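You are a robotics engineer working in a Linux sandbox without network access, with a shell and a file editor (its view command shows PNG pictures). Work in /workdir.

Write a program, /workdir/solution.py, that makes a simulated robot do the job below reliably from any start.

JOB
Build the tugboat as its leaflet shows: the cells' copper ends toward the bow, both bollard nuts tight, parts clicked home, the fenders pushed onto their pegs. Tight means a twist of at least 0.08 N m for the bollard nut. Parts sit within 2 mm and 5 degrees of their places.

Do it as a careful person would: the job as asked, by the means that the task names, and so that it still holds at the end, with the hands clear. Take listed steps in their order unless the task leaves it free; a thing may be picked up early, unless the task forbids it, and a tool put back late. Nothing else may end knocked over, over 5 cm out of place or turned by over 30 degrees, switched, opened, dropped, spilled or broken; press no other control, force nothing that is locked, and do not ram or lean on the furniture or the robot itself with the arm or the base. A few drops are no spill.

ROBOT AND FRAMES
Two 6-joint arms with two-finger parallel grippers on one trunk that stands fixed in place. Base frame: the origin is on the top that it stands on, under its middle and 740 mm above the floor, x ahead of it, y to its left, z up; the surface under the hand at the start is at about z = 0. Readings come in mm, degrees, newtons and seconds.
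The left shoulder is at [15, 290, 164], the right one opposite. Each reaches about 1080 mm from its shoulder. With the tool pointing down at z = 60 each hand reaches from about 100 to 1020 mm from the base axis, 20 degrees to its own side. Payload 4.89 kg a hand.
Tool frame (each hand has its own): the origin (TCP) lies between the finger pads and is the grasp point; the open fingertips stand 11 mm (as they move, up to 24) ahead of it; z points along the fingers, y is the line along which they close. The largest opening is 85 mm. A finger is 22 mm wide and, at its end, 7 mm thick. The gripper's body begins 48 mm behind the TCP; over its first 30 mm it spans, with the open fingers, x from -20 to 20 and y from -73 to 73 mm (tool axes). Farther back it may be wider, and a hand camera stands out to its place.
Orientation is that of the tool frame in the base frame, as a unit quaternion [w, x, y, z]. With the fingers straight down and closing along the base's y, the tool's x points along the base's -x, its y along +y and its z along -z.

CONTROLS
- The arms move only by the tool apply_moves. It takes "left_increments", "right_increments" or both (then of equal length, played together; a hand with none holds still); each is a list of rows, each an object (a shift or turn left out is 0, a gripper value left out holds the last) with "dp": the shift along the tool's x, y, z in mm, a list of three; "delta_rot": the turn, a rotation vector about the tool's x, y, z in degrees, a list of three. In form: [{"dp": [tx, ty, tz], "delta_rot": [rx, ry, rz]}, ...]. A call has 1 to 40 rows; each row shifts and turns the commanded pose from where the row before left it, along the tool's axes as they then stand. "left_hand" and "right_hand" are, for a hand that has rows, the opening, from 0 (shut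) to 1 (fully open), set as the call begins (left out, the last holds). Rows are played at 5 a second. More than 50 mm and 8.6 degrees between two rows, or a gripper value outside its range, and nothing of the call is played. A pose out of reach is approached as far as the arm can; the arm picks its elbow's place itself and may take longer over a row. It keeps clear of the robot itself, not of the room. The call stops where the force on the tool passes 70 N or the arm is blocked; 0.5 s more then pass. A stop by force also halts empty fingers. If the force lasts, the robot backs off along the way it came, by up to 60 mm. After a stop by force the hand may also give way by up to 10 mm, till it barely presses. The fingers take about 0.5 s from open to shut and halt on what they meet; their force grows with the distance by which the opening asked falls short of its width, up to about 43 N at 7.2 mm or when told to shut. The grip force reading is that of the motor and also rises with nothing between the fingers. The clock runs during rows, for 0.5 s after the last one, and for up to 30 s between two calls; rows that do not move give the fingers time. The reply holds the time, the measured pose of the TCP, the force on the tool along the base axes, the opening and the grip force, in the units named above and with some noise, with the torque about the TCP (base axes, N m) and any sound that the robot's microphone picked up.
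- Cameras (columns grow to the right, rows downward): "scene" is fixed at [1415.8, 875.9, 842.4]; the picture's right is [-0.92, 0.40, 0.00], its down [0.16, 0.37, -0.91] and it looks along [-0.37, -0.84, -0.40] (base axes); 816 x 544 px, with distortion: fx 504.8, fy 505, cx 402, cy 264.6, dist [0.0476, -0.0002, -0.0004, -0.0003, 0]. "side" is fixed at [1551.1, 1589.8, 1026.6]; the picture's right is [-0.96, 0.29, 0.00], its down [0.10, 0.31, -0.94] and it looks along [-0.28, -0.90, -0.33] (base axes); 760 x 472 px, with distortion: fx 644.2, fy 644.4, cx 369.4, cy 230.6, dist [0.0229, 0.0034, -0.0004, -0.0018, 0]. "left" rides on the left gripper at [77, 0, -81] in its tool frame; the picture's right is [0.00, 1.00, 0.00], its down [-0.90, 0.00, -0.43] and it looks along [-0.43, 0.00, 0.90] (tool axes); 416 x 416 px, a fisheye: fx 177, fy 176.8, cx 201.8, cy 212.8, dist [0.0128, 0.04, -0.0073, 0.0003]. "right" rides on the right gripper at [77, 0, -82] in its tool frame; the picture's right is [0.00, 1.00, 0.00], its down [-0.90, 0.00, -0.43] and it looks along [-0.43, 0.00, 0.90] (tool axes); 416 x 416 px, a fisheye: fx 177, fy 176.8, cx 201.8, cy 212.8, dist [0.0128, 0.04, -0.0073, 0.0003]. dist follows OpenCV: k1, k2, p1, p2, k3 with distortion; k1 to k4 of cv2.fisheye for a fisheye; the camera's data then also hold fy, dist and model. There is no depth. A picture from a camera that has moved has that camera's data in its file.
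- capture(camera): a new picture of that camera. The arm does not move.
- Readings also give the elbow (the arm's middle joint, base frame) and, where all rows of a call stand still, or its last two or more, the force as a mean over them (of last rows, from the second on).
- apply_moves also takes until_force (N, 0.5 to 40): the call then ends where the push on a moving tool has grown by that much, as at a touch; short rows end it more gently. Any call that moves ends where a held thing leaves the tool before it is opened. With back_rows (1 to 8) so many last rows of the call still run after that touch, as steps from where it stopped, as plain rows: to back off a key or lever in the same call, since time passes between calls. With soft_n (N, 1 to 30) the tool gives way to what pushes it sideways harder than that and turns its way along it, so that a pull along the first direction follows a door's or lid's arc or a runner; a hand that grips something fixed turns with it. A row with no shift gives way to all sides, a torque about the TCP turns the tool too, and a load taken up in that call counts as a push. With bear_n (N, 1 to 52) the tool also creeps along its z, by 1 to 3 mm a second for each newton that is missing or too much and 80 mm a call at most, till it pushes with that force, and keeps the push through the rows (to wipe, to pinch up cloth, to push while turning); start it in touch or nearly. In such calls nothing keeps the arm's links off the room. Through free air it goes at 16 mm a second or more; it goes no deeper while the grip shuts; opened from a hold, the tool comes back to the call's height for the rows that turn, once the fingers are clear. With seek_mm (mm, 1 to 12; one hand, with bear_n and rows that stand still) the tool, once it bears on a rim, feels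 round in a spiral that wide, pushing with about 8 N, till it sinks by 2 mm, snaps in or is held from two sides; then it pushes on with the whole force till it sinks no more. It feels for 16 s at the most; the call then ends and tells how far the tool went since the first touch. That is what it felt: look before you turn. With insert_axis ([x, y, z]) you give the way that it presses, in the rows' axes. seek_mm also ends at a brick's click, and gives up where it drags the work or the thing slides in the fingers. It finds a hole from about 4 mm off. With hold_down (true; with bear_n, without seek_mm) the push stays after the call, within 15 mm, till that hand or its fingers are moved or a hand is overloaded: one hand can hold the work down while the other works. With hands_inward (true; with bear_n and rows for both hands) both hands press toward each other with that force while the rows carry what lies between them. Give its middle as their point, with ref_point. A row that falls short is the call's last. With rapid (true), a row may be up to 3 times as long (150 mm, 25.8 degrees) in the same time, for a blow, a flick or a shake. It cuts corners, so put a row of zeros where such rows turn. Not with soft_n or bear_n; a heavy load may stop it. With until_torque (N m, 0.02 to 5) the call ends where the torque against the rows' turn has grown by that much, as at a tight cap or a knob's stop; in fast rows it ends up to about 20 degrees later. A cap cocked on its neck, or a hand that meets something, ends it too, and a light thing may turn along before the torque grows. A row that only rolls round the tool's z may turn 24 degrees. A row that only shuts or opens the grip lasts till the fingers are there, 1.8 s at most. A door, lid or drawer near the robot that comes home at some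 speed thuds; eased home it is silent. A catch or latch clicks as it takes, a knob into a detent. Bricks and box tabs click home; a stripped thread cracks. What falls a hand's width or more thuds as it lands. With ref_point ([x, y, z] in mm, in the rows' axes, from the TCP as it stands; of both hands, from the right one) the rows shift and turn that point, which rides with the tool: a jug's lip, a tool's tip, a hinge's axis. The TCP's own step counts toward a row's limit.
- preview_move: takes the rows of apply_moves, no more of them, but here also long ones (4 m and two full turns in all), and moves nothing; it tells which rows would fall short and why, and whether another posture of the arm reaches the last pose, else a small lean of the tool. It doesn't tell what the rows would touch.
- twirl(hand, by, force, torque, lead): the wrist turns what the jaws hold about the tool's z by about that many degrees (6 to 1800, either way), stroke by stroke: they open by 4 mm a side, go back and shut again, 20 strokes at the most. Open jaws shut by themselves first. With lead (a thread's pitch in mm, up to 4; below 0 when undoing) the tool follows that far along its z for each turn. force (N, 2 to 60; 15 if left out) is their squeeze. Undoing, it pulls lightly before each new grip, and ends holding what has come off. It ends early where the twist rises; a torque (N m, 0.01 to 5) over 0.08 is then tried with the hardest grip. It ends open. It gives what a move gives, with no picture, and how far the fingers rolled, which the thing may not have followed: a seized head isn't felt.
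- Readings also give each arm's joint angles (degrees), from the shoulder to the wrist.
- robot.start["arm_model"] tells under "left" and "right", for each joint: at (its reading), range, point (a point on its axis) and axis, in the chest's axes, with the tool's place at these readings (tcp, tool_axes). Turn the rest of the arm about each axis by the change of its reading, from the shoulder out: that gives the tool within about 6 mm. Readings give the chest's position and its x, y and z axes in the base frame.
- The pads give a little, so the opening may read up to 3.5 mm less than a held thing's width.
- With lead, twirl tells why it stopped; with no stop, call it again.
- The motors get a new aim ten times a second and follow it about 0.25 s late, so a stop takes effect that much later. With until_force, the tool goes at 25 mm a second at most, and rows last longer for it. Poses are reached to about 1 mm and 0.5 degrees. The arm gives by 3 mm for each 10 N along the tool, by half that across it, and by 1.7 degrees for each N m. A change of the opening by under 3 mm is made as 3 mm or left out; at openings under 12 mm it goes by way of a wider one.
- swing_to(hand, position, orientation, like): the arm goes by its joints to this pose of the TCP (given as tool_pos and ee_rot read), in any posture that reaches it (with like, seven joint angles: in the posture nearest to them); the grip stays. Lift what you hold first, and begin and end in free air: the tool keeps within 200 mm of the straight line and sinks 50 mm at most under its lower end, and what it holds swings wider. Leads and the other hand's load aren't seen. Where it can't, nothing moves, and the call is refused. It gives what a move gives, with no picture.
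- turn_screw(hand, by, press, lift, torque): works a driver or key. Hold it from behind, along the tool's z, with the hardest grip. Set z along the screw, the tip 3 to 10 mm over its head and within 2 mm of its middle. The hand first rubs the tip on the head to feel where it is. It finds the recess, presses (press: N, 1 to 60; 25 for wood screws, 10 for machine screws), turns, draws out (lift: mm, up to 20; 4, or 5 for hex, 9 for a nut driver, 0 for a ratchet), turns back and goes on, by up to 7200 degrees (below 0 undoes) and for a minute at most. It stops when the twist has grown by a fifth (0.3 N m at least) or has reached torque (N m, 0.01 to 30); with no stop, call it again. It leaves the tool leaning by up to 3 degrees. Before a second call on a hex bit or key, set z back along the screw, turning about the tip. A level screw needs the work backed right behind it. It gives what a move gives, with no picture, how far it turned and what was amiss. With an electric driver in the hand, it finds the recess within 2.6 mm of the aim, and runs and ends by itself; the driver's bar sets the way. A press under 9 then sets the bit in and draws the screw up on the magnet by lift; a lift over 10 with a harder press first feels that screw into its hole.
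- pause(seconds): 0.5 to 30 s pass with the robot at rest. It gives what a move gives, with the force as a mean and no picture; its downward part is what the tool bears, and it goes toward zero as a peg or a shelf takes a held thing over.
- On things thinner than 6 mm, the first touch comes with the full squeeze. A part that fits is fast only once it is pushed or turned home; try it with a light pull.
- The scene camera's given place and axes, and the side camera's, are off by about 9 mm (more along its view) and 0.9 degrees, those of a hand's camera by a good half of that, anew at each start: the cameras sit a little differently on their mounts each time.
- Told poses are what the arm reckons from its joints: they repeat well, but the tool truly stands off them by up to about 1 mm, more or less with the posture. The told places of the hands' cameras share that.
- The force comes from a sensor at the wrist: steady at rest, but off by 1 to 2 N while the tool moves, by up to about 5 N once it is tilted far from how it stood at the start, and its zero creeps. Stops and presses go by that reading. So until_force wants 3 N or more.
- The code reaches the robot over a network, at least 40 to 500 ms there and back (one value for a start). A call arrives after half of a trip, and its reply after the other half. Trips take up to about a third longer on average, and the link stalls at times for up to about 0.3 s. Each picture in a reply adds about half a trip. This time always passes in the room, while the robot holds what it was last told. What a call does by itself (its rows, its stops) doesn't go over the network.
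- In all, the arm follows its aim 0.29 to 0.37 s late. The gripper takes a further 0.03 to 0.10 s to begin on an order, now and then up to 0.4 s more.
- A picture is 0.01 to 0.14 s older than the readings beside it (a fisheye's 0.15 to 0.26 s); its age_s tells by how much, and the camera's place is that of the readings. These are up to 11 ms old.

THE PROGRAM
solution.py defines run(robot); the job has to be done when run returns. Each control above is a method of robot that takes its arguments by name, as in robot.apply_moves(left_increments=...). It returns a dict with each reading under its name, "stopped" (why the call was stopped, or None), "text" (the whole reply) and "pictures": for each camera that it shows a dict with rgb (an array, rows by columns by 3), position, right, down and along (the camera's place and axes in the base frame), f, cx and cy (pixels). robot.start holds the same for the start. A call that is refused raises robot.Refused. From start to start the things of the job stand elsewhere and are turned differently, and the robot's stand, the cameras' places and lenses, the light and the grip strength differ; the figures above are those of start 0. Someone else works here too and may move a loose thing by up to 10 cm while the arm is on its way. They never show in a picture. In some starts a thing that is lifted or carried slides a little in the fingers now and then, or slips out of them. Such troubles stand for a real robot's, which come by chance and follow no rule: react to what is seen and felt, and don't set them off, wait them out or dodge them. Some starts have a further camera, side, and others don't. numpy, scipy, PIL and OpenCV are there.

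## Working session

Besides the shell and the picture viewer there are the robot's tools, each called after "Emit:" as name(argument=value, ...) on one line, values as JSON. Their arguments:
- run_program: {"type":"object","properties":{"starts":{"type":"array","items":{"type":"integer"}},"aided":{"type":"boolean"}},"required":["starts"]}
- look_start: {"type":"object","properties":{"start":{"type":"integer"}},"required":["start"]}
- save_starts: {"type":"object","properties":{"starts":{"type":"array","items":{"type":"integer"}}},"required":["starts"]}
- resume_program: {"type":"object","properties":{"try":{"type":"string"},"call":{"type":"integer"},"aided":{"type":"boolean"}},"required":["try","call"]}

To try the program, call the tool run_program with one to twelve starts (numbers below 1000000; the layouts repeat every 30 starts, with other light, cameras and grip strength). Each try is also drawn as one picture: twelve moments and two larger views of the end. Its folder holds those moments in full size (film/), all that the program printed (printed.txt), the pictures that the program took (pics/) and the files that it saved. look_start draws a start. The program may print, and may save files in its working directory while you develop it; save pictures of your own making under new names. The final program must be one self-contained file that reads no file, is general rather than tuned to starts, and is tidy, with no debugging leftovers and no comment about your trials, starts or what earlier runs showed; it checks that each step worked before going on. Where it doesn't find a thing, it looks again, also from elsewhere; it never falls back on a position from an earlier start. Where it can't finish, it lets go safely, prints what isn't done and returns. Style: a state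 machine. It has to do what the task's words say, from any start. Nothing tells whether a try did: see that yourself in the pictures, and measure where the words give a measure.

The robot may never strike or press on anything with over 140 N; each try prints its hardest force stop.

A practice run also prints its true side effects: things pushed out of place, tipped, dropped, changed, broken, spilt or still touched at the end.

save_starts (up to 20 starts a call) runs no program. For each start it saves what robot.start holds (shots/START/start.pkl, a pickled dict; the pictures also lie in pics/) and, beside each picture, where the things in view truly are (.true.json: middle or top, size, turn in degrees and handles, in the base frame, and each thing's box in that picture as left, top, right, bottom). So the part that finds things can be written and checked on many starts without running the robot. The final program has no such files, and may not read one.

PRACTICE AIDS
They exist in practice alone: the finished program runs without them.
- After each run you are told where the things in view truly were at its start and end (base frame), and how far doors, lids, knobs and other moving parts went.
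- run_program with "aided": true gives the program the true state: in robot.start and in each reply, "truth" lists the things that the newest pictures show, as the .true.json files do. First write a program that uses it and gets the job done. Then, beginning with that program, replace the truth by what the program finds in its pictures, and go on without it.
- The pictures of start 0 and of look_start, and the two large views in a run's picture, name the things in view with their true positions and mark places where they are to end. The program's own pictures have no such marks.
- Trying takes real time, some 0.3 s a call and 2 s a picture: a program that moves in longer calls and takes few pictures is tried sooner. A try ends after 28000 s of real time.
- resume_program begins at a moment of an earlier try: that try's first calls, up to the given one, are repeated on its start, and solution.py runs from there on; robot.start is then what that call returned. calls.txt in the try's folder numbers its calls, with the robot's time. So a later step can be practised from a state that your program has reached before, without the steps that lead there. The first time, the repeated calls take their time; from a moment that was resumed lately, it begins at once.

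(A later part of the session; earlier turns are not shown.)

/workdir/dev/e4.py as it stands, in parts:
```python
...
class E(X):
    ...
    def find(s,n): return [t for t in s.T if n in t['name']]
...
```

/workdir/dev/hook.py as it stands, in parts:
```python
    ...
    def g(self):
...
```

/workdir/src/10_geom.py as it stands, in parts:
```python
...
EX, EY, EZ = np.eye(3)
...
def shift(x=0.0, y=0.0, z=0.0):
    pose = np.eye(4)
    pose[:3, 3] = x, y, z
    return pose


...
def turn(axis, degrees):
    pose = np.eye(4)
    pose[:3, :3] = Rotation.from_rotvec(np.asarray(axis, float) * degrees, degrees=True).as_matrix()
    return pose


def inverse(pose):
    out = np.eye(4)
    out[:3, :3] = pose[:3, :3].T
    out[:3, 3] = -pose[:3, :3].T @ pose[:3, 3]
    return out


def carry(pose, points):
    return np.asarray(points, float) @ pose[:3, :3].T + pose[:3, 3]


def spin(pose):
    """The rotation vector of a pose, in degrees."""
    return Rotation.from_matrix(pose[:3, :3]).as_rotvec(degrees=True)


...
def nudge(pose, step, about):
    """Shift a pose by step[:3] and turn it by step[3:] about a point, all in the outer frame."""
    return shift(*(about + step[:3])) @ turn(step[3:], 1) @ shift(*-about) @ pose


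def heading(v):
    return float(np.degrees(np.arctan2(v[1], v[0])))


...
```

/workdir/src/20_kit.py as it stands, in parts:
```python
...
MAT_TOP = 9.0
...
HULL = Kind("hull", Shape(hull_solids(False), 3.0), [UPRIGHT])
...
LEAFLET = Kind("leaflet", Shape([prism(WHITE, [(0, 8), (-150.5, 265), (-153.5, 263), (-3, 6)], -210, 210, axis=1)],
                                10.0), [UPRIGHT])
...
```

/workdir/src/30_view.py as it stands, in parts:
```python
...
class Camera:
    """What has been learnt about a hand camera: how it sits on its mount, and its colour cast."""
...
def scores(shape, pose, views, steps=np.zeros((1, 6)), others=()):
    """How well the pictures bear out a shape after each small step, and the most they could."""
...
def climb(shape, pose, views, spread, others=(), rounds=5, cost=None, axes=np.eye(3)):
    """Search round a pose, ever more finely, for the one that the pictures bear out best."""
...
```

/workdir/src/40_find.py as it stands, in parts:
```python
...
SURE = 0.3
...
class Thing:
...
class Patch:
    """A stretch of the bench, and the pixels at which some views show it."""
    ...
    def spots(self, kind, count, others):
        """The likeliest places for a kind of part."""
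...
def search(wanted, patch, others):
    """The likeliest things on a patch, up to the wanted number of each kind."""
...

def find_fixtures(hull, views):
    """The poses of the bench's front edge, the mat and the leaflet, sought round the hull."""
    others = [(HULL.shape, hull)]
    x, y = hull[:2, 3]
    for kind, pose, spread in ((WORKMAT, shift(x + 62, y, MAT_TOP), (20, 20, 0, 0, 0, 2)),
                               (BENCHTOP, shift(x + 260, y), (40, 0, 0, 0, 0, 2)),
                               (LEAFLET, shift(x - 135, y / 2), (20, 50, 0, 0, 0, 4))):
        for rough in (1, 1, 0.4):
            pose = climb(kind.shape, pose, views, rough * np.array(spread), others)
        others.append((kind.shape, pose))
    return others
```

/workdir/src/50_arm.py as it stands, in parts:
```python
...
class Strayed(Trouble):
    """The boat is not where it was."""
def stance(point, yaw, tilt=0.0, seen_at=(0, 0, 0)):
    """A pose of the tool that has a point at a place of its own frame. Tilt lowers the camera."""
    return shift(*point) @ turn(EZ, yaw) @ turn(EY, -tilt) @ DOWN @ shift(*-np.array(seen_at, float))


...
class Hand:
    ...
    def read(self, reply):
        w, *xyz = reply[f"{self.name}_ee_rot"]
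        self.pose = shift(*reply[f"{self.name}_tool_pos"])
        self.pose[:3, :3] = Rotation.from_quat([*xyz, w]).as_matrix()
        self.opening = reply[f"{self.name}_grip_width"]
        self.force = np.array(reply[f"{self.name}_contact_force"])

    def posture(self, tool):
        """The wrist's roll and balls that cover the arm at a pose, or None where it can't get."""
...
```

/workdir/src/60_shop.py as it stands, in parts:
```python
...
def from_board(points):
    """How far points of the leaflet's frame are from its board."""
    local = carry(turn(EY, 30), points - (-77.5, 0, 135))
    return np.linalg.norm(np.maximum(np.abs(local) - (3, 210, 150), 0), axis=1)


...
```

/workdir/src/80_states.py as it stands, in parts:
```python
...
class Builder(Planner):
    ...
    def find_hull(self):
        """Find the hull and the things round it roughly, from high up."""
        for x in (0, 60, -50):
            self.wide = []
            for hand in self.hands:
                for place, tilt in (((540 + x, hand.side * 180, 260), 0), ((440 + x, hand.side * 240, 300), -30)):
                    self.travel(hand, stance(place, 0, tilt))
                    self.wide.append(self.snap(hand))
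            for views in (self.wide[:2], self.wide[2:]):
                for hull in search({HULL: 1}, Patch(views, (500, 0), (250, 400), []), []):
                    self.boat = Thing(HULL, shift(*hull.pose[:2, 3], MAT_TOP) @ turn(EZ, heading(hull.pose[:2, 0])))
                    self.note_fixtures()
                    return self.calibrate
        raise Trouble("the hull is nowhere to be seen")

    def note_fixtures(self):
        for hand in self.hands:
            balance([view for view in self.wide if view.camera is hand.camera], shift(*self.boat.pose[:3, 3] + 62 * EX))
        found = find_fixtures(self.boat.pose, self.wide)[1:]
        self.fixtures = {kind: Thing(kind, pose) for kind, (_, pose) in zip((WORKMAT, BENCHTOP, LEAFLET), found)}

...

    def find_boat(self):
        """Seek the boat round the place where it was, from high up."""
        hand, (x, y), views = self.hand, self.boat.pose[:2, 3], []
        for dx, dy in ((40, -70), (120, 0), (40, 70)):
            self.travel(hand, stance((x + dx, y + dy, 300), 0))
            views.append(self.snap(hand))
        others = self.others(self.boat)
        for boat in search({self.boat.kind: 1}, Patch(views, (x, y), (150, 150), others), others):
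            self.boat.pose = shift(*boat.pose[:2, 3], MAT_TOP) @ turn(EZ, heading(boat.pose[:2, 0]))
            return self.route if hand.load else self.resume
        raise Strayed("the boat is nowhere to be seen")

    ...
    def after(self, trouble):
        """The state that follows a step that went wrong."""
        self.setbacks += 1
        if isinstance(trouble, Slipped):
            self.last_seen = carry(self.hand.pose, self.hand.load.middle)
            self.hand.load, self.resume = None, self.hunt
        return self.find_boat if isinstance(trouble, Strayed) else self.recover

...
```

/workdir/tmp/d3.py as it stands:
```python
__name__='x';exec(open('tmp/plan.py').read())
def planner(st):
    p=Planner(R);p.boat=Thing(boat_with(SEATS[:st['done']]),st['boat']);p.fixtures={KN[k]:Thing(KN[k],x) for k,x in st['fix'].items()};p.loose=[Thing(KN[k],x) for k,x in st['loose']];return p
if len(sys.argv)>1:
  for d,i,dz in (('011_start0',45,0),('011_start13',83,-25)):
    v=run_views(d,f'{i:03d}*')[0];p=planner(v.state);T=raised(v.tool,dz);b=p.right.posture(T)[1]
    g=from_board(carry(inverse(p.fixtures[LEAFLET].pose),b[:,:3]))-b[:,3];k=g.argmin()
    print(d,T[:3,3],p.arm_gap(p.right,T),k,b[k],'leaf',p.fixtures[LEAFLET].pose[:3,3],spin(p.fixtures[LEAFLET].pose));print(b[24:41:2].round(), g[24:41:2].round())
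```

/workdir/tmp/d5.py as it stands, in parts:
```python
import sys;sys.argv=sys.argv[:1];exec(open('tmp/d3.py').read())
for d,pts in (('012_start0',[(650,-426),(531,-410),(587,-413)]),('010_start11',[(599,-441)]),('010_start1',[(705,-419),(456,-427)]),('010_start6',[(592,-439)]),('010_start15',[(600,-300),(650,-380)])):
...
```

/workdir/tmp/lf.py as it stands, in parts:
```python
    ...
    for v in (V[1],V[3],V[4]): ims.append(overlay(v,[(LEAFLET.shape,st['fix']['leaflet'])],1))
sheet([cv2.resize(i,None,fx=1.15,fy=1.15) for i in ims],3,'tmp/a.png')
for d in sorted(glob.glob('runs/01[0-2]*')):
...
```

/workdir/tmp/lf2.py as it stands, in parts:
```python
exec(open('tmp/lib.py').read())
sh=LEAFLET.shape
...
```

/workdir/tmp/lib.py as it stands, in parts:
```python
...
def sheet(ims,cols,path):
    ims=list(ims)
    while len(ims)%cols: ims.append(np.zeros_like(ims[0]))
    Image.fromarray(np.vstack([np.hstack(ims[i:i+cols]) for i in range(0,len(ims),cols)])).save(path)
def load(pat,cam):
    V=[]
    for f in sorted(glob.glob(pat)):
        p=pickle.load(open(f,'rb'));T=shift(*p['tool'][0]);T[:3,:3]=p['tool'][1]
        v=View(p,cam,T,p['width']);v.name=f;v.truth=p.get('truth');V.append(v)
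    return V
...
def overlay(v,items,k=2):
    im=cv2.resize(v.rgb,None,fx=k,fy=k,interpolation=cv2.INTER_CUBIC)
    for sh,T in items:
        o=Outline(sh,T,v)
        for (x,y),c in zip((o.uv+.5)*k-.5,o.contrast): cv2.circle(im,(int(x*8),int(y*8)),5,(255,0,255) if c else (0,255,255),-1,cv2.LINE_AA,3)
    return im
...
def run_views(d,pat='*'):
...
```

Emit:
run_program(starts=[0,7,11,15,17,21,24,26], aided=true)

```text
start 0: the program ran to its end; ended at 415 s after 220 calls; force stops 0; side effects: none; picture: runs/013_start0/film.png
truly, at the start (base frame, mm): ballast slug middle [587.0, -413.0, 20.0], turned -73.0 degrees; ballast slug middle [619.0, -281.0, 20.0], turned 131.0 degrees; tugboat deck middle [610.0, -110.0, 26.0], turned 90.0 degrees; tire fender middle [459.0, -366.0, 27.0], turned 90.0 degrees; tire fender middle [459.0, -306.0, 27.0], turned 90.0 degrees; tire fender middle [411.0, -366.0, 27.0], turned 90.0 degrees; tire fender middle [411.0, -306.0, 27.0], turned 90.0 degrees; boat motor middle [650.0, -426.0, 17.0], turned 90.0 degrees; green cell middle [508.0, -263.0, 16.0], turned 1.0 degrees; green cell middle [531.0, -410.0, 16.0], turned 170.0 degrees; bollard nut middle [601.0, 41.0, 18.0], turned 68.0 degrees; bollard nut middle [635.0, 184.0, 18.0], turned -92.0 degrees; tugboat cabin middle [419.0, 134.0, 29.0], turned -162.0 degrees; tow winch middle [633.0, 89.0, 19.0], turned -78.0 degrees; wheelhouse middle [508.0, 62.0, 26.0], turned 90.0 degrees; smokestack middle [432.0, 266.0, 13.0], turned -83.0 degrees
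truly, at the end (base frame, mm): ballast slug middle [587.0, -413.0, 20.0], turned -73.0 degrees; ballast slug middle [619.0, -281.0, 20.0], turned 131.0 degrees; tugboat deck middle [610.0, -110.0, 26.0], turned 90.0 degrees; tire fender middle [459.0, -366.0, 27.0], turned 90.0 degrees; tire fender middle [459.0, -306.0, 27.0], turned 90.0 degrees; tire fender middle [411.0, -366.0, 27.0], turned 90.0 degrees; tire fender middle [411.0, -306.0, 27.0], turned 90.0 degrees; boat motor middle [650.0, -426.0, 17.0], turned 90.0 degrees; green cell middle [508.0, -263.0, 16.0], turned 1.0 degrees; green cell middle [531.0, -410.0, 16.0], turned 170.0 degrees; bollard nut middle [601.0, 41.0, 18.0], turned 68.0 degrees; bollard nut middle [635.0, 184.0, 18.0], turned -92.0 degrees; tugboat cabin middle [419.0, 134.0, 29.0], turned -162.0 degrees; tow winch middle [633.0, 89.0, 19.0], turned -78.0 degrees; wheelhouse middle [508.0, 62.0, 26.0], turned 90.0 degrees; smokestack middle [432.0, 266.0, 13.0], turned -83.0 degrees
Not fitted: forward slug, aft slug, port cell, starboard cell, motor, deck, bow nut, stern nut, winch, cabin, smokestack, wheelhouse, stack ring, roof, mast, forward starboard fender, aft starboard fender, forward port fender, aft port fender
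troubles {'f': 1}

start 7: the program ran to its end; ended at 1121 s after 639 calls; force stops 0; side effects: none; picture: runs/013_start7/film.png
truly, at the start (base frame, mm): ballast slug middle [624.0, -275.0, 20.0], turned -52.0 degrees; ballast slug middle [697.0, -236.0, 10.0], turned 84.0 degrees; tugboat deck middle [610.0, 40.0, 26.0], turned 90.0 degrees; tire fender middle [459.0, -216.0, 27.0], turned 90.0 degrees; tire fender middle [459.0, -156.0, 27.0], turned 90.0 degrees; tire fender middle [411.0, -216.0, 27.0], turned 90.0 degrees; tire fender middle [411.0, -156.0, 27.0], turned 90.0 degrees; boat motor middle [363.0, -288.0, 13.0], turned 31.0 degrees; green cell middle [519.0, -138.0, 16.0], turned -84.0 degrees; green cell middle [528.0, -268.0, 16.0], turned 26.0 degrees; bollard nut middle [655.0, 262.0, 18.0], turned 90.0 degrees; bollard nut middle [695.0, 348.0, 9.0], turned 97.0 degrees; tugboat cabin middle [420.0, 269.0, 29.0], turned 147.0 degrees; tow winch middle [641.0, 208.0, 19.0], turned -157.0 degrees; wheelhouse middle [508.0, 212.0, 26.0], turned 90.0 degrees; smokestack middle [564.0, 202.0, 22.0], turned -171.0 degrees
truly, at the end (base frame, mm): ballast slug middle [624.0, -275.0, 20.0], turned -52.0 degrees; ballast slug middle [697.0, -236.0, 10.0], turned 84.0 degrees; tugboat deck middle [610.0, 40.0, 26.0], turned 90.0 degrees; tire fender middle [459.0, -216.0, 27.0], turned 90.0 degrees; tire fender middle [459.0, -156.0, 27.0], turned 90.0 degrees; tire fender middle [411.0, -216.0, 27.0], turned 90.0 degrees; tire fender middle [411.0, -156.0, 27.0], turned 90.0 degrees; boat motor middle [363.0, -288.0, 13.0], turned 31.0 degrees; green cell middle [519.0, -138.0, 16.0], turned -84.0 degrees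; green cell middle [528.0, -268.0, 16.0], turned 26.0 degrees; bollard nut middle [655.0, 262.0, 18.0], turned 90.0 degrees; bollard nut middle [695.0, 348.0, 9.0], turned 97.0 degrees; tugboat cabin middle [420.0, 269.0, 29.0], turned 147.0 degrees; tow winch middle [641.0, 208.0, 19.0], turned -157.0 degrees; wheelhouse middle [508.0, 212.0, 26.0], turned 90.0 degrees; smokestack middle [564.0, 202.0, 22.0], turned -171.0 degrees
Not fitted: forward slug, aft slug, port cell, starboard cell, motor, deck, bow nut, stern nut, winch, cabin, smokestack, wheelhouse, stack ring, roof, mast, forward starboard fender, aft starboard fender, forward port fender, aft port fender
troubles {'0calibrate': 13}

start 11: the program ran to its end; ended at 397 s after 225 calls; force stops 0; side effects: none; picture: runs/013_start11/film.png
truly, at the start (base frame, mm): ballast slug middle [666.0, -401.0, 20.0], turned -151.0 degrees; ballast slug middle [503.0, -283.0, 20.0], turned -176.0 degrees; tugboat deck middle [610.0, -110.0, 26.0], turned 90.0 degrees; tire fender middle [459.0, -366.0, 27.0], turned 90.0 degrees; tire fender middle [459.0, -306.0, 27.0], turned 90.0 degrees; tire fender middle [411.0, -366.0, 27.0], turned 90.0 degrees; tire fender middle [411.0, -306.0, 27.0], turned 90.0 degrees; boat motor middle [599.0, -441.0, 12.0], turned 45.0 degrees; green cell middle [426.0, -490.0, 7.0], turned -169.0 degrees; green cell middle [525.0, -329.0, 16.0], turned 174.0 degrees; bollard nut middle [635.0, 163.0, 18.0], turned -32.0 degrees; bollard nut middle [603.0, 230.0, 9.0], turned 164.0 degrees; tugboat cabin middle [349.0, 149.0, 27.0], turned -5.0 degrees; tow winch middle [585.0, 54.0, 19.0], turned -29.0 degrees; wheelhouse middle [503.0, 205.0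, 26.0], turned -95.0 degrees; smokestack middle [527.0, 41.0, 22.0], turned -152.0 degrees
truly, at the end (base frame, mm): ballast slug middle [666.0, -401.0, 20.0], turned -151.0 degrees; ballast slug middle [503.0, -283.0, 20.0], turned -176.0 degrees; tugboat deck middle [610.0, -110.0, 26.0], turned 90.0 degrees; tire fender middle [459.0, -366.0, 27.0], turned 90.0 degrees; tire fender middle [459.0, -306.0, 27.0], turned 90.0 degrees; tire fender middle [411.0, -366.0, 27.0], turned 90.0 degrees; tire fender middle [411.0, -306.0, 27.0], turned 90.0 degrees; boat motor middle [599.0, -441.0, 12.0], turned 45.0 degrees; green cell middle [426.0, -490.0, 7.0], turned -169.0 degrees; green cell middle [525.0, -327.0, 16.0], turned 174.0 degrees; bollard nut middle [635.0, 163.0, 18.0], turned -32.0 degrees; bollard nut middle [603.0, 230.0, 9.0], turned 164.0 degrees; tugboat cabin middle [358.0, 204.0, 26.0], turned -53.0 degrees; tow winch middle [585.0, 54.0, 19.0], turned -29.0 degrees; wheelhouse middle [503.0, 205.0, 26.0], turned -95.0 degrees; smokestack middle [527.0, 39.0, 22.0], turned -92.0 degrees
Not fitted: forward slug, aft slug, port cell, starboard cell, motor, deck, bow nut, stern nut, winch, cabin, smokestack, wheelhouse, stack ring, roof, mast, forward starboard fender, aft starboard fender, forward port fender, aft port fender
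troubles {'f': 1, 'LEANT': 1}

start 15: the program ran to its end; ended at 307 s after 187 calls; force stops 0; side effects: none; picture: runs/013_start15/film.png
truly, at the start (base frame, mm): ballast slug middle [600.0, -322.0, 20.0], turned 90.0 degrees; ballast slug middle [588.0, -369.0, 20.0], turned -49.0 degrees; tugboat deck middle [560.0, -60.0, 26.0], turned 90.0 degrees; tire fender middle [409.0, -316.0, 27.0], turned 90.0 degrees; tire fender middle [409.0, -256.0, 27.0], turned 90.0 degrees; tire fender middle [361.0, -316.0, 27.0], turned 90.0 degrees; tire fender middle [361.0, -256.0, 27.0], turned 90.0 degrees; boat motor middle [502.0, -376.0, 17.0], turned -142.0 degrees; green cell middle [557.0, -289.0, 16.0], turned -96.0 degrees; green cell middle [458.0, -322.0, 16.0], turned -99.0 degrees; bollard nut middle [490.0, 249.0, 18.0], turned 17.0 degrees; bollard nut middle [607.0, 100.0, 18.0], turned -161.0 degrees; tugboat cabin middle [375.0, 118.0, 29.0], turned 98.0 degrees; tow winch middle [607.0, 286.0, 13.0], turned 72.0 degrees; wheelhouse middle [480.0, 112.0, 26.0], turned -126.0 degrees; smokestack middle [598.0, -212.0, 22.0], turned 162.0 degrees
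truly, at the end (base frame, mm): ballast slug middle [600.0, -322.0, 20.0], turned 90.0 degrees; ballast slug middle [588.0, -369.0, 20.0], turned -49.0 degrees; tugboat deck middle [560.0, -60.0, 26.0], turned 90.0 degrees; tire fender middle [409.0, -316.0, 27.0], turned 90.0 degrees; tire fender middle [409.0, -256.0, 27.0], turned 90.0 degrees; tire fender middle [361.0, -316.0, 27.0], turned 90.0 degrees; tire fender middle [361.0, -256.0, 27.0], turned 90.0 degrees; boat motor middle [503.0, -376.0, 17.0], turned -142.0 degrees; green cell middle [555.0, -289.0, 16.0], turned -96.0 degrees; green cell middle [456.0, -322.0, 16.0], turned -99.0 degrees; bollard nut middle [490.0, 249.0, 18.0], turned 17.0 degrees; bollard nut middle [607.0, 100.0, 18.0], turned -161.0 degrees; tugboat cabin middle [375.0, 118.0, 29.0], turned 98.0 degrees; tow winch middle [607.0, 286.0, 13.0], turned 72.0 degrees; wheelhouse middle [480.0, 112.0, 26.0], turned -126.0 degrees; smokestack middle [597.0, -214.0, 22.0], turned -128.0 degrees
Not fitted: forward slug, aft slug, port cell, starboard cell, motor, deck, bow nut, stern nut, winch, cabin, smokestack, wheelhouse, stack ring, roof, mast, forward starboard fender, aft starboard fender, forward port fender, aft port fender
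troubles {'LEANT': 1, '0make_room': 1, 'f': 2}

start 17: the program ran to its end; ended at 354 s after 202 calls; force stops 0; side effects: none; picture: runs/013_start17/film.png
truly, at the start (base frame, mm): ballast slug middle [639.0, -196.0, 20.0], turned -58.0 degrees; ballast slug middle [501.0, -278.0, 20.0], turned -166.0 degrees; tugboat deck middle [610.0, -10.0, 26.0], turned 90.0 degrees; tire fender middle [459.0, -266.0, 27.0], turned 90.0 degrees; tire fender middle [459.0, -206.0, 27.0], turned 90.0 degrees; tire fender middle [411.0, -266.0, 27.0], turned 90.0 degrees; tire fender middle [411.0, -206.0, 27.0], turned 90.0 degrees; boat motor middle [593.0, -177.0, 17.0], turned 102.0 degrees; green cell middle [535.0, -194.0, 16.0], turned 128.0 degrees; green cell middle [525.0, -383.0, 7.0], turned -165.0 degrees; bollard nut middle [696.0, 220.0, 9.0], turned -77.0 degrees; bollard nut middle [564.0, 306.0, 18.0], turned 2.0 degrees; tugboat cabin middle [424.0, 233.0, 29.0], turned 102.0 degrees; tow winch middle [642.0, 203.0, 19.0], turned 1.0 degrees; wheelhouse middle [509.0, 318.0, 24.0], turned -165.0 degrees; smokestack middle [564.0, 205.0, 22.0], turned 172.0 degrees
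truly, at the end (base frame, mm): ballast slug middle [639.0, -196.0, 20.0], turned -58.0 degrees; ballast slug middle [501.0, -278.0, 20.0], turned -166.0 degrees; tugboat deck middle [610.0, -10.0, 26.0], turned 90.0 degrees; tire fender middle [459.0, -266.0, 27.0], turned 90.0 degrees; tire fender middle [459.0, -206.0, 27.0], turned 90.0 degrees; tire fender middle [411.0, -266.0, 27.0], turned 90.0 degrees; tire fender middle [411.0, -206.0, 27.0], turned 90.0 degrees; boat motor middle [593.0, -177.0, 17.0], turned 102.0 degrees; green cell middle [535.0, -194.0, 16.0], turned 128.0 degrees; green cell middle [525.0, -383.0, 7.0], turned -165.0 degrees; bollard nut middle [696.0, 220.0, 9.0], turned -77.0 degrees; bollard nut middle [564.0, 306.0, 18.0], turned 2.0 degrees; tugboat cabin middle [424.0, 233.0, 29.0], turned 102.0 degrees; tow winch middle [642.0, 203.0, 19.0], turned 1.0 degrees; wheelhouse middle [509.0, 318.0, 24.0], turned -165.0 degrees; smokestack middle [564.0, 205.0, 22.0], turned 172.0 degrees
Not fitted: forward slug, aft slug, port cell, starboard cell, motor, deck, bow nut, stern nut, winch, cabin, smokestack, wheelhouse, stack ring, roof, mast, forward starboard fender, aft starboard fender, forward port fender, aft port fender
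troubles {'f': 1}

start 21: the program ran to its end; ended at 379 s after 214 calls; force stops 0; side effects: none; picture: runs/013_start21/film.png
truly, at the start (base frame, mm): ballast slug middle [623.0, -281.0, 20.0], turned 150.0 degrees; ballast slug middle [562.0, -455.0, 10.0], turned 175.0 degrees; tugboat deck middle [610.0, -110.0, 26.0], turned 90.0 degrees; tire fender middle [459.0, -366.0, 27.0], turned 90.0 degrees; tire fender middle [459.0, -306.0, 27.0], turned 90.0 degrees; tire fender middle [411.0, -366.0, 27.0], turned 90.0 degrees; tire fender middle [411.0, -306.0, 27.0], turned 90.0 degrees; boat motor middle [528.0, -288.0, 17.0], turned 25.0 degrees; green cell middle [494.0, -386.0, 16.0], turned 82.0 degrees; green cell middle [673.0, -487.0, 7.0], turned 27.0 degrees; bollard nut middle [669.0, 78.0, 18.0], turned -169.0 degrees; bollard nut middle [625.0, 172.0, 18.0], turned -10.0 degrees; tugboat cabin middle [388.0, 178.0, 29.0], turned 108.0 degrees; tow winch middle [680.0, 212.0, 14.0], turned 9.0 degrees; wheelhouse middle [524.0, 63.0, 26.0], turned -90.0 degrees; smokestack middle [484.0, 199.0, 22.0], turned -41.0 degrees
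truly, at the end (base frame, mm): ballast slug middle [623.0, -281.0, 20.0], turned 150.0 degrees; ballast slug middle [562.0, -455.0, 10.0], turned 175.0 degrees; tugboat deck middle [610.0, -110.0, 26.0], turned 90.0 degrees; tire fender middle [459.0, -366.0, 27.0], turned 90.0 degrees; tire fender middle [459.0, -306.0, 27.0], turned 90.0 degrees; tire fender middle [411.0, -366.0, 27.0], turned 90.0 degrees; tire fender middle [411.0, -306.0, 27.0], turned 90.0 degrees; boat motor middle [528.0, -288.0, 17.0], turned 25.0 degrees; green cell middle [494.0, -386.0, 16.0], turned 82.0 degrees; green cell middle [673.0, -487.0, 7.0], turned 27.0 degrees; bollard nut middle [669.0, 78.0, 18.0], turned -169.0 degrees; bollard nut middle [625.0, 172.0, 18.0], turned -10.0 degrees; tugboat cabin middle [388.0, 178.0, 29.0], turned 108.0 degrees; tow winch middle [680.0, 212.0, 14.0], turned 9.0 degrees; wheelhouse middle [524.0, 63.0, 26.0], turned -90.0 degrees; smokestack middle [484.0, 199.0, 22.0], turned -41.0 degrees
Not done (put_leaflet_back): no free way for the left hand.
Not fitted: forward slug, aft slug, port cell, starboard cell, motor, deck, bow nut, stern nut, winch, cabin, smokestack, wheelhouse, stack ring, roof, mast, forward starboard fender, aft starboard fender, forward port fender, aft port fender
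troubles {'LEANT': 1, 'f': 1, '0put_leaflet_back': 1}

start 24: the program ran to its end; ended at 1095 s after 620 calls; force stops 0; side effects: none; picture: runs/013_start24/film.png
truly, at the start (base frame, mm): ballast slug middle [604.0, -163.0, 20.0], turned -13.0 degrees; ballast slug middle [701.0, -192.0, 10.0], turned 94.0 degrees; tugboat deck middle [610.0, 40.0, 26.0], turned 90.0 degrees; tire fender middle [459.0, -216.0, 27.0], turned 90.0 degrees; tire fender middle [459.0, -156.0, 27.0], turned 90.0 degrees; tire fender middle [411.0, -216.0, 27.0], turned 90.0 degrees; tire fender middle [411.0, -156.0, 27.0], turned 90.0 degrees; boat motor middle [440.0, -276.0, 17.0], turned 102.0 degrees; green cell middle [547.0, -274.0, 16.0], turned 173.0 degrees; green cell middle [665.0, -262.0, 16.0], turned -123.0 degrees; bollard nut middle [638.0, 274.0, 18.0], turned -145.0 degrees; bollard nut middle [584.0, 260.0, 18.0], turned 21.0 degrees; tugboat cabin middle [412.0, 347.0, 29.0], turned -96.0 degrees; tow winch middle [543.0, 237.0, 19.0], turned 32.0 degrees; wheelhouse middle [564.0, 371.0, 24.0], turned -157.0 degrees; smokestack middle [665.0, 206.0, 22.0], turned -2.0 degrees
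truly, at the end (base frame, mm): ballast slug middle [604.0, -163.0, 20.0], turned -13.0 degrees; ballast slug middle [701.0, -192.0, 10.0], turned 94.0 degrees; tugboat deck middle [610.0, 40.0, 26.0], turned 90.0 degrees; tire fender middle [459.0, -216.0, 27.0], turned 90.0 degrees; tire fender middle [459.0, -156.0, 27.0], turned 90.0 degrees; tire fender middle [411.0, -216.0, 27.0], turned 90.0 degrees; tire fender middle [411.0, -156.0, 27.0], turned 90.0 degrees; boat motor middle [440.0, -276.0, 17.0], turned 102.0 degrees; green cell middle [547.0, -274.0, 16.0], turned 173.0 degrees; green cell middle [665.0, -262.0, 16.0], turned -123.0 degrees; bollard nut middle [638.0, 274.0, 18.0], turned -145.0 degrees; bollard nut middle [584.0, 260.0, 18.0], turned 21.0 degrees; tugboat cabin middle [412.0, 347.0, 29.0], turned -96.0 degrees; tow winch middle [543.0, 237.0, 19.0], turned 32.0 degrees; wheelhouse middle [564.0, 371.0, 24.0], turned -157.0 degrees; smokestack middle [665.0, 206.0, 22.0], turned -2.0 degrees
Not fitted: forward slug, aft slug, port cell, starboard cell, motor, deck, bow nut, stern nut, winch, cabin, smokestack, wheelhouse, stack ring, roof, mast, forward starboard fender, aft starboard fender, forward port fender, aft port fender
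troubles {'0calibrate': 13}

start 26: the program ran to its end; ended at 380 s after 201 calls; force stops 0; side effects: none; picture: runs/013_start26/film.png
truly, at the start (base frame, mm): ballast slug middle [533.0, -255.0, 20.0], turned -15.0 degrees; ballast slug middle [579.0, -372.0, 20.0], turned 118.0 degrees; tugboat deck middle [610.0, -60.0, 26.0], turned 90.0 degrees; tire fender middle [459.0, -316.0, 27.0], turned 90.0 degrees; tire fender middle [459.0, -256.0, 27.0], turned 90.0 degrees; tire fender middle [411.0, -316.0, 27.0], turned 90.0 degrees; tire fender middle [411.0, -256.0, 27.0], turned 90.0 degrees; boat motor middle [526.0, -385.0, 15.0], turned -151.0 degrees; green cell middle [493.0, -412.0, 7.0], turned 53.0 degrees; green cell middle [695.0, -339.0, 12.0], turned -158.0 degrees; bollard nut middle [572.0, 119.0, 18.0], turned 92.0 degrees; bollard nut middle [673.0, 123.0, 18.0], turned 171.0 degrees; tugboat cabin middle [419.0, 209.0, 29.0], turned -132.0 degrees; tow winch middle [621.0, 261.0, 17.0], turned 46.0 degrees; wheelhouse middle [503.0, 104.0, 26.0], turned 173.0 degrees; smokestack middle [528.0, 254.0, 22.0], turned -53.0 degrees
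truly, at the end (base frame, mm): ballast slug middle [533.0, -255.0, 20.0], turned -15.0 degrees; ballast slug middle [579.0, -372.0, 20.0], turned 118.0 degrees; tugboat deck middle [610.0, -60.0, 26.0], turned 90.0 degrees; tire fender middle [459.0, -316.0, 27.0], turned 90.0 degrees; tire fender middle [459.0, -256.0, 27.0], turned 90.0 degrees; tire fender middle [411.0, -316.0, 27.0], turned 90.0 degrees; tire fender middle [411.0, -256.0, 27.0], turned 90.0 degrees; boat motor middle [526.0, -385.0, 15.0], turned -151.0 degrees; green cell middle [493.0, -412.0, 7.0], turned 53.0 degrees; green cell middle [695.0, -339.0, 12.0], turned -158.0 degrees; bollard nut middle [572.0, 119.0, 18.0], turned 92.0 degrees; bollard nut middle [673.0, 123.0, 18.0], turned 171.0 degrees; tugboat cabin middle [419.0, 209.0, 29.0], turned -132.0 degrees; tow winch middle [621.0, 261.0, 17.0], turned 46.0 degrees; wheelhouse middle [503.0, 104.0, 26.0], turned 173.0 degrees; smokestack middle [528.0, 254.0, 22.0], turned -53.0 degrees
Not fitted: forward slug, aft slug, port cell, starboard cell, motor, deck, bow nut, stern nut, winch, cabin, smokestack, wheelhouse, stack ring, roof, mast, forward starboard fender, aft starboard fender, forward port fender, aft port fender
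troubles {'f': 1}
```

```bash
cd /workdir && for s in 0 7 11 15 17 21 24 26; do echo "## $s"; grep -v "^TOUR" runs/013_start$s/trace.txt | cut -c1-230 | sed -n 3,14p | grep -v "recover\|survey>" | head -8; done; grep -c TOUR runs/013*/trace.txt | tr '\n' ' '
```

```text
## 0
  calibrate>survey v4 cpu10 leaflet [310.5 -89.3] -3.3
    feel25 r at [ 254.8 -220.4   87.9] F[ 1.7 -0.1 -2.1] w0.0  
  make_room>_tour v35 cpu0 leaflet [314.8  -2.2] 1.4
  set_down>None v82 cpu0 
    feel25 l at [267.7 132.4  87.4] F[1.5 0.6 0.1] w0.0  
  put_leaflet_back>None v82 cpu0 leaflet [319.5 -90.9] -2.1
  withdraw>None v84 cpu0 
## 7
  calibrate TROUBLE Trouble('the views of the hull do not agree') t85 v4
  wake>find_hull v18 cpu0 
  find_hull>calibrate v18 cpu4 
  calibrate TROUBLE Trouble('the views of the hull do not agree') t177 v22
  wake>find_hull v36 cpu0 
  find_hull>calibrate v36 cpu4 
  calibrate TROUBLE Trouble('the views of the hull do not agree') t234 v40
  wake>find_hull v47 cpu0 
## 11
  calibrate>survey v4 cpu10 leaflet [ 332.  -151.4] -3.7
    feel25 r at [ 274.8 -227.7   86.9] F[ 0.8  0.5 -1. ] w0.0  
    feel25 r at [ 275.4 -219.8   87.1] F[-0.1  0.1 -1.4] w0.0  
  make_room>_tour v36 cpu0 leaflet [329.1  -0.5] 2.7
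  set_down>None v83 cpu0 
   LEANT ['the right upper arm leant on something, up to 7 N '] 381.9 [276.0, 76.0, 89.6] [478.8, -499.7, 300.1]
    feel25 l at [276.   76.   89.6] F[-0.5 -0.9  2.7] w0.0  {'the right upper arm leant on something, up to 7 N': ''}
    feel25 l at [276.1  68.7  89.5] F[-0.4 -0.8  2.4] w0.0  
## 15
  calibrate>survey v4 cpu10 leaflet [ 266.7 -108.3] 0.3
   LEANT ['the right upper arm leant on something, up to 6 N '] 169.7 [479.8, 499.5, 299.8] [225.5, -346.8, 180.2]
    go l at [479.8 499.5 299.8] F[0.4 1.1 0. ] w85.1  {'the right upper arm leant on something, up to 6 N': ''}
  make_room TROUBLE Trouble('the right hand fell short') t170 v35
TROUBLE no free way for the right hand
TROUBLE no free way for the right hand
TROUBLE no free way for the right hand
TROUBLE no free way for the right hand
## 17
  calibrate>survey v4 cpu10 leaflet [308.8 -22.4] 3.4
  set_down>None v81 cpu0 
  put_leaflet_back>None v81 cpu0 leaflet [308.8 -22.4] 3.4
  withdraw>None v81 cpu0 
## 21
  calibrate>survey v4 cpu10 leaflet [ 307.8 -123.1] 9.1
   LEANT ['the right upper arm leant on something, up to 7 N '] 113.0 [480.3, 499.9, 302.4] [471.7, -481.0, 130.2]
    go l at [480.3 499.9 302.4] F[ 0.2 -0.5  0. ] w85.3  {'the right upper arm leant on something, up to 7 N': ''}
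    feel25 r at [ 302.2 -227.1   87.6] F[-0.6 -1.7 -1. ] w0.0  
  make_room>_tour v36 cpu0 leaflet [297.7   0.6] 17.6
  set_down>None v83 cpu0 
  put_leaflet_back TROUBLE Trouble('no free way for the left hand') t373 v83
  withdraw>None v83 cpu0 
## 24
  calibrate TROUBLE Trouble('the views of the hull do not agree') t48 v4
  wake>find_hull v11 cpu0 
  find_hull>calibrate v11 cpu4 
  calibrate TROUBLE Trouble('the views of the hull do not agree') t140 v15
  wake>find_hull v29 cpu0 
  find_hull>calibrate v29 cpu4 
  calibrate TROUBLE Trouble('the views of the hull do not agree') t233 v33
  wake>find_hull v47 cpu0 
## 26
  calibrate>survey v4 cpu10 leaflet [326.9 -26.4] -4.3
  set_down>None v81 cpu0 
  put_leaflet_back>None v81 cpu0 leaflet [326.9 -26.4] -4.3
  withdraw>None v81 cpu0 
runs/013_start0/trace.txt:15 runs/013_start11/trace.txt:15 runs/013_start15/trace.txt:16 runs/013_start17/trace.txt:15 runs/013_start21/trace.txt:15 runs/013_start24/trace.txt:0 runs/013_start26/trace.txt:15 runs/013_start7/trace.txt:0 
```

```bash
cd /workdir && export OMP_NUM_THREADS=1 OPENBLAS_NUM_THREADS=1 && cat > tmp/c7.py <<'E'
exec(open('tmp/lib.py').read())
ims=[]
for d in ('013_start7','013_start24'):
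    fs=sorted(glob.glob(f'runs/{d}/v0[01]*'))[:18]
    for f in fs:
        p=pickle.load(open(f,'rb'));st=p['state']
        if os.path.basename(f)[:4] in('v004','v011','v017'): print(f,st['boat'][:3,3],spin(st['boat']),st['cams']['left'][0][:3,3],st['cams']['left'][1],st['cams']['right'][1])
    sel=[fs[0],fs[4],fs[6],fs[10],fs[11],fs[14]] if d.endswith('7') else [fs[0],fs[4],fs[6],fs[7],fs[9],fs[10]]
    for f in sel:
        st=pickle.load(open(f,'rb'))['state'];v=load(f,Camera(st['mount'],st['cast']))[0];B=pickle.load(open(fs[4],'rb'))['state']['boat']
        im=overlay(v,[(HULL.shape,B)],1);cv2.putText(im,f[-22:],(2,14),0,.5,(255,255,0));ims.append(im)
sheet([cv2.resize(i,None,fx=.8,fy=.8,interpolation=cv2.INTER_AREA) for i in ims],4,'tmp/a.png')
E
python tmp/c7.py
```

```text
runs/013_start7/v004_l_calibrate.pkl [459.25  -4.42   9.  ] [ -0.    -0.   -91.04] [0. 0. 0.] [0.96 1.01 1.04] [0.96 1.   1.04]
runs/013_start7/v011_r_calibrate.pkl [457.37   9.17   8.85] [ -0.    -0.   -89.93] [-2.75 -0.39 -7.83] [0.96 1.01 1.04] [0.96 1.   1.04]
runs/013_start7/v017_r_calibrate.pkl [457.37   9.17   8.85] [ -0.    -0.   -89.93] [-2.75 -0.39 -7.83] [0.96 1.01 1.04] [0.96 1.   1.04]
runs/013_start24/v004_l_calibrate.pkl [455.79 -12.64   9.  ] [ -0.    -0.   -90.91] [0. 0. 0.] [1.02 1.   0.98] [1.   1.   0.99]
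runs/013_start24/v011_l_find_hull.pkl [457.51   7.     9.01] [ -0.    -0.   -90.01] [ 2.64  2.68 -2.54] [1.02 1.   0.98] [1.   1.   0.99]
runs/013_start24/v017_l_calibrate.pkl [455.81  -6.01   9.  ] [ -0.    -0.   -90.96] [ 2.64  2.68 -2.54] [1.02 1.   0.98] [1.   1.01 0.99]
```

View /workdir/tmp/a.png

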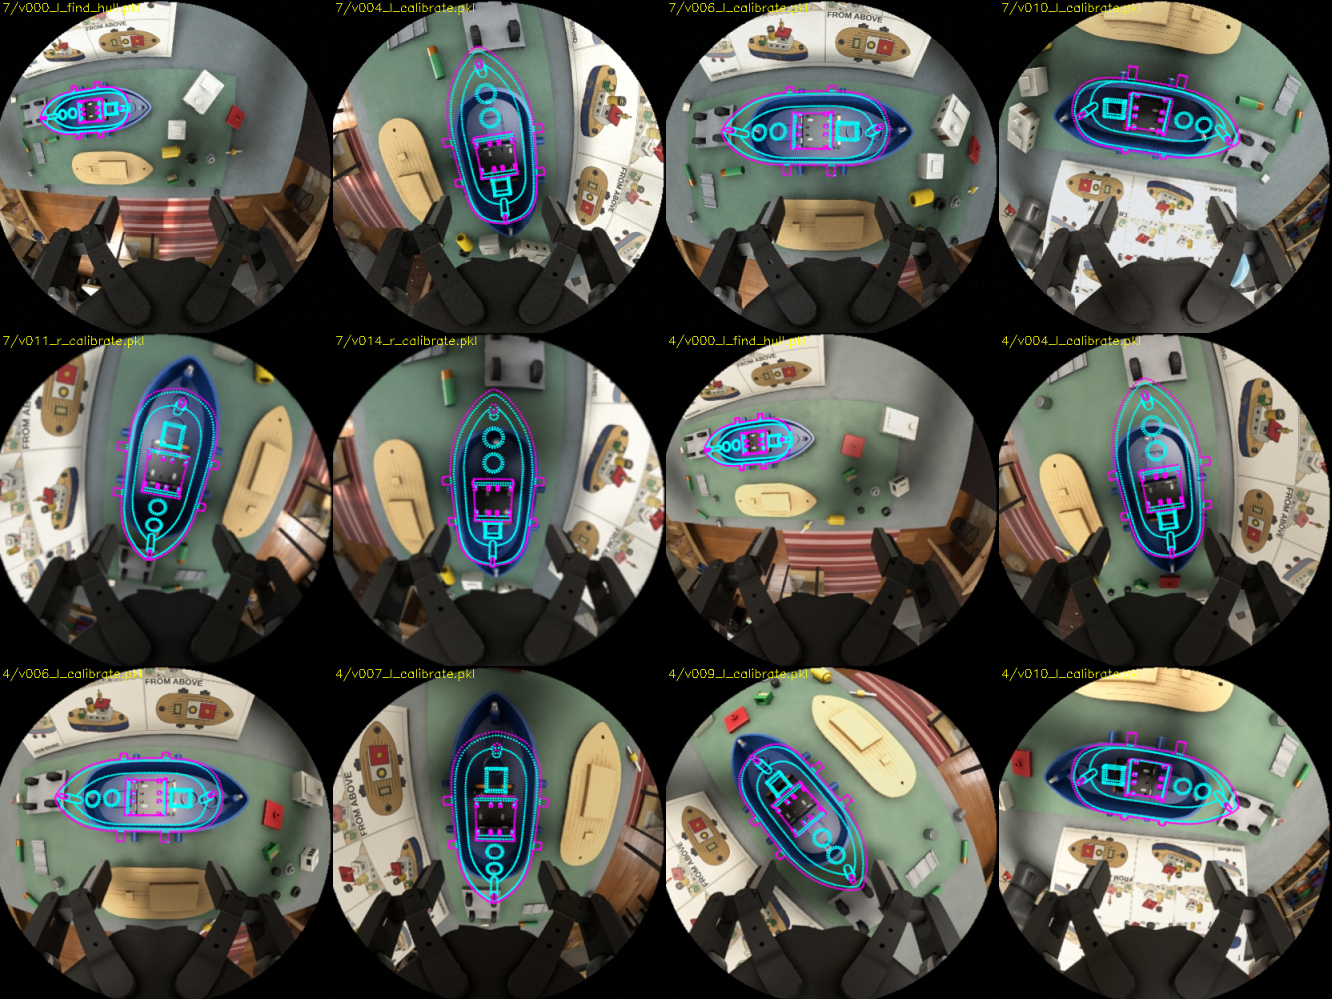

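```bash
cd /workdir && export OMP_NUM_THREADS=1 OPENBLAS_NUM_THREADS=1 && python - <<'E'
def sub(p,a,b,n=1):
    s=open(p).read();assert s.count(a)>=1,(p,a);open(p,'w').write(s.replace(a,b) if n==0 else s.replace(a,b,n))
F='src/40_find.py'
sub(F,'''def find_fixtures(hull, views):''','''def find_boat(shape, patch, others):
    """The pose of the boat, which stands level on the mat somewhere on a patch, or None."""
    steps = np.array(list(itertools.product(range(-40, 41, 10), range(-40, 41, 10), (0,), (0,), (0,), (-10, 0, 10))))
    trials, views = [], patch.views
    for spot, yaw in itertools.product(patch.spots(HULL, 2, others), range(0, 360, 30)):
        pose = shift(*spot[:2], MAT_TOP) @ turn(EZ, yaw)
        total, _ = scores(shape, pose, views, steps, others)
        trials.append((total.max(), nudge(pose, steps[total.argmax()], carry(pose, shape.middle))))
    finds = []
    for _, pose in sorted(trials, key=lambda trial: -trial[0])[:4]:
        for reach in (15, 6):
            pose = climb(shape, pose, views, reach * np.array([1, 1, 0, 0, 0, 0.4]), others)
        total, most = scores(shape, pose, views, others=others)
        finds.append((total[0], total[0] > SURE * most, pose))
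    _, sure, pose = max(finds, key=lambda find: find[0], default=(0, False, None))
    return pose if sure else None


def find_fixtures(hull, views):''')
T='src/80_states.py'
sub(T,'''            for views in (self.wide[:2], self.wide[2:]):
                for hull in search({HULL: 1}, Patch(views, (500, 0), (250, 400), []), []):
                    self.boat = Thing(HULL, shift(*hull.pose[:2, 3], MAT_TOP) @ turn(EZ, heading(hull.pose[:2, 0])))
                    self.note_fixtures()
                    return self.calibrate
''','''            pose = find_boat(HULL.shape, Patch(self.wide, (500, 0), (250, 400), []), [])
            if pose is not None:
                self.boat = Thing(HULL, pose)
                self.note_fixtures()
                return self.calibrate
''')
sub(T,'''    def find_boat(self):''','''    def seek_boat(self):''')
sub(T,'''        for boat in search({self.boat.kind: 1}, Patch(views, (x, y), (150, 150), others), others):
            self.boat.pose = shift(*boat.pose[:2, 3], MAT_TOP) @ turn(EZ, heading(boat.pose[:2, 0]))
            return self.route if hand.load else self.resume
        raise Strayed("the boat is nowhere to be seen")''','''        pose = find_boat(self.boat.kind.shape, Patch(views, (x, y), (150, 150), others), others)
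        if pose is None:
            raise Strayed("the boat is nowhere to be seen")
        self.boat.pose = pose
        return self.route if hand.load else self.resume''')
sub(T,'return self.find_boat if','return self.seek_boat if')
E
cat > tmp/fh.py <<'E'
exec(open('tmp/lib.py').read())
for d in sorted(glob.glob('runs/01[0-3]*')):
    fs=sorted(glob.glob(d+'/v00[0-3]*'));cam={h:Camera() for h in 'lr'}
    V=[load(f,cam[os.path.basename(f)[5]])[0] for f in fs];t0=time.time();r=[]
    for W in (V,V[:2],V[2:]):
        P=find_boat(HULL.shape,Patch(W,(500,0),(250,400),[]),[])
        if P is None: r.append('None');continue
        a,b=scores(HULL.shape,P,W);r.append(f'{P[:2,3].round()} {spin(P)[2]:.0f} {a[0]/b:.2f}')
    print(d[5:],r,round(time.time()-t0))
E
python tmp/fh.py
```

```text
010_start1 ['[ 460. -113.] 89 0.63', '[ 454. -106.] 89 0.78', '[ 462. -113.] 90 0.73'] 15
010_start11 ['[ 452. -109.] 90 0.64', '[ 455. -107.] 90 0.71', '[ 452. -109.] 90 0.63'] 14
010_start15 ['[407. -61.] 89 0.78', '[410. -59.] 90 0.77', '[406. -61.] 90 0.83'] 14
010_start27 ['[409. -62.] 90 0.80', '[409. -64.] 89 0.85', '[408. -61.] 90 0.80'] 13
010_start6 ['[ 453. -112.] 91 0.57', '[ 457. -126.] 90 0.83', '[ 452. -111.] 90 0.65'] 13
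011_start0 ['[ 456. -106.] 91 0.76', '[ 461. -106.] 89 0.77', '[ 456. -107.] 91 0.83'] 14
011_start13 ['[459.  -8.] 90 0.85', '[459.  -6.] 90 0.82', '[459.  -8.] 90 0.88'] 14
011_start5 ['[461. -10.] 90 0.73', '[391. 427.] 110 0.32', '[464.  -8.] 90 0.85'] 13
012_start0 ['[ 457. -106.] 90 0.75', '[ 461. -105.] 89 0.76', '[ 455. -108.] 91 0.82'] 13
012_start13 ['[459.  -8.] 89 0.85', '[458.  -6.] 90 0.84', '[459.  -8.] 90 0.88'] 13
012_start5 ['[461. -10.] 90 0.73', '[382. 433.] 119 0.33', '[464.  -8.] 90 0.85'] 13
012_start6 ['[ 452. -111.] 90 0.57', '[ 457. -125.] 90 0.84', '[ 452. -111.] 90 0.67'] 13
013_start0 ['[ 457. -106.] 90 0.75', '[ 461. -105.] 89 0.77', '[ 456. -108.] 91 0.82'] 14
013_start11 ['[ 452. -109.] 90 0.63', '[ 455. -107.] 90 0.71', '[ 452. -109.] 90 0.61'] 14
013_start15 ['[408. -61.] 89 0.79', '[410. -59.] 89 0.78', '[407. -62.] 90 0.83'] 14
013_start17 ['[457. -13.] 90 0.67', '[454. -10.] 89 0.75', '[463. -14.] 91 0.78'] 13
013_start21 ['[ 457. -113.] 90 0.64', '[ 463. -107.] 90 0.72', '[ 456. -113.] 90 0.72'] 14
013_start24 ['[456.  36.] 90 0.84', '[456.  36.] 90 0.82', '[456.  36.] 90 0.85'] 13
013_start26 ['[459. -59.] 90 0.70', '[454. -59.] 90 0.84', '[461. -61.] 90 0.77'] 14
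013_start7 ['[458.  45.] 90 0.74', '[460.  45.] 90 0.76', '[456.  43.] 90 0.79'] 13
```

```bash
cd /workdir && export OMP_NUM_THREADS=1 OPENBLAS_NUM_THREADS=1 && sed -i 's/patch.spots(HULL, 2, others)/patch.spots(HULL, 3, others)/; s/total\[0\] > SURE \* most, pose))/total[0] > 0.42 * most, pose))/' src/40_find.py && cat > tmp/d6.py <<'E'
import sys;sys.argv=sys.argv[:1];exec(open('tmp/d3.py').read())
def rep(p,h,T,txt):
    b=h.posture(T)[1];L=p.fixtures[LEAFLET].pose;g=from_board(carry(inverse(L),b[:,:3]))-b[:,3];k=g.argmin()
    print(txt,T[:3,3],'gap %.1f'%g[k],k,b[k],'local',carry(inverse(L),b[k,:3]),g[:3].round())
V=run_views('013_start21','0[1-3]*survey')
for v in V:
    if '_r_' in v.name: p=planner(v.state);rep(p,p.right,v.tool,v.name)
V=run_views('013_start11','08*');p=planner(V[0].state);rep(p,p.right,stance((480,-500,300),0),'11 before')
p=planner(V[-1].state);rep(p,p.right,stance((480,-500,300),0),'11 after');print(p.fixtures[LEAFLET].pose[:2,3],spin(p.fixtures[LEAFLET].pose))
a=Image.open('runs/013_start21/film/'+sorted(os.listdir('runs/013_start21/film'))[5]).convert('RGB');print(a.size)
ims=[cv2.resize(np.array(a),(666,416))]
for d,i in (('013_start21',35),('013_start0',82)):
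    v=run_views(d,f'{i:03d}*')[0];ims.append(overlay(v,[(LEAFLET.shape,v.state['fix']['leaflet'])],1))
Image.fromarray(np.hstack(ims)).save('tmp/a.png')
E
python tmp/d6.py; grep -n " 11[0-9]\.[0-9] s\| 10[5-9]\.[0-9] s" runs/013_start21/calls.txt | head; grep -c capture runs/013_start21/calls.txt
```

```text
v018_r_survey [ 471.5 -210.5  130. ] gap 84.6 7 [  39.17 -283.61  263.83   51.  ] local [-290.74 -115.88  263.83] [110. 110. 111.]
v019_r_survey [ 597.7 -211.4  129.9] gap 48.4 8 [  77.12 -278.43  283.53   51.  ] local [-252.44 -116.78  283.53] [106. 106. 105.]
v020_r_survey [ 721.6 -210.9  129.5] gap 8.6 9 [ 122.02 -274.19  292.01   51.  ] local [-207.44 -119.72  292.01] [104. 103. 102.]
v021_r_survey [ 697.9 -350.3  140.9] gap 9.2 8 [ 118.89 -287.79  280.94   51.  ] local [-212.69 -132.65  280.94] [86. 79. 72.]
v022_r_survey [ 596.5 -350.7  129.9] gap 25.4 8 [ 103.09 -286.25  285.97   51.  ] local [-228.04 -128.62  285.97] [86. 78. 71.]
v023_r_survey [ 472.2 -350.3  129.3] gap 49.3 7 [  74.79 -282.67  263.62   51.  ] local [-255.42 -120.6   263.62] [83. 74. 65.]
v024_r_survey [ 471.7 -481.   130.2] gap 10.1 7 [ 116.34 -293.85  263.58   51.  ] local [-216.17 -138.23  263.58] [60. 43. 27.]
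v025_r_survey [ 597.8 -457.2  127.7] gap 10.5 8 [ 119.95 -292.63  285.69   51.  ] local [-212.41 -137.6   285.69] [77. 66. 55.]
v026_r_survey [ 670.5 -429.2  139.5] gap 15.1 8 [ 113.2  -287.22  283.01   51.  ] local [-218.21 -131.18  283.01] [86. 79. 71.]
11 before [ 480. -500.  300.] gap 51.9 2 [ 136.75 -281.85  163.9    60.  ] local [-205.25 -272.03  163.9 ] [109.  80.  52.]
11 after [ 480. -500.  300.] gap 19.5 7 [ 109.69 -289.82  261.92   51.  ] local [-225.57 -127.3   261.92] [56. 42. 27.]
[ 329.07 -152.13] [0.   0.   2.68]
(640, 400)
59:59 105.2 s apply_moves
60:60 107.0 s apply_moves
61:61 107.2 s capture
62:62 109.3 s apply_moves
63:63 109.4 s capture
64:64 111.1 s apply_moves
65:65 111.3 s capture
66:66 113.0 s apply_moves
67:67 113.1 s capture
68:68 115.2 s apply_moves
83
```

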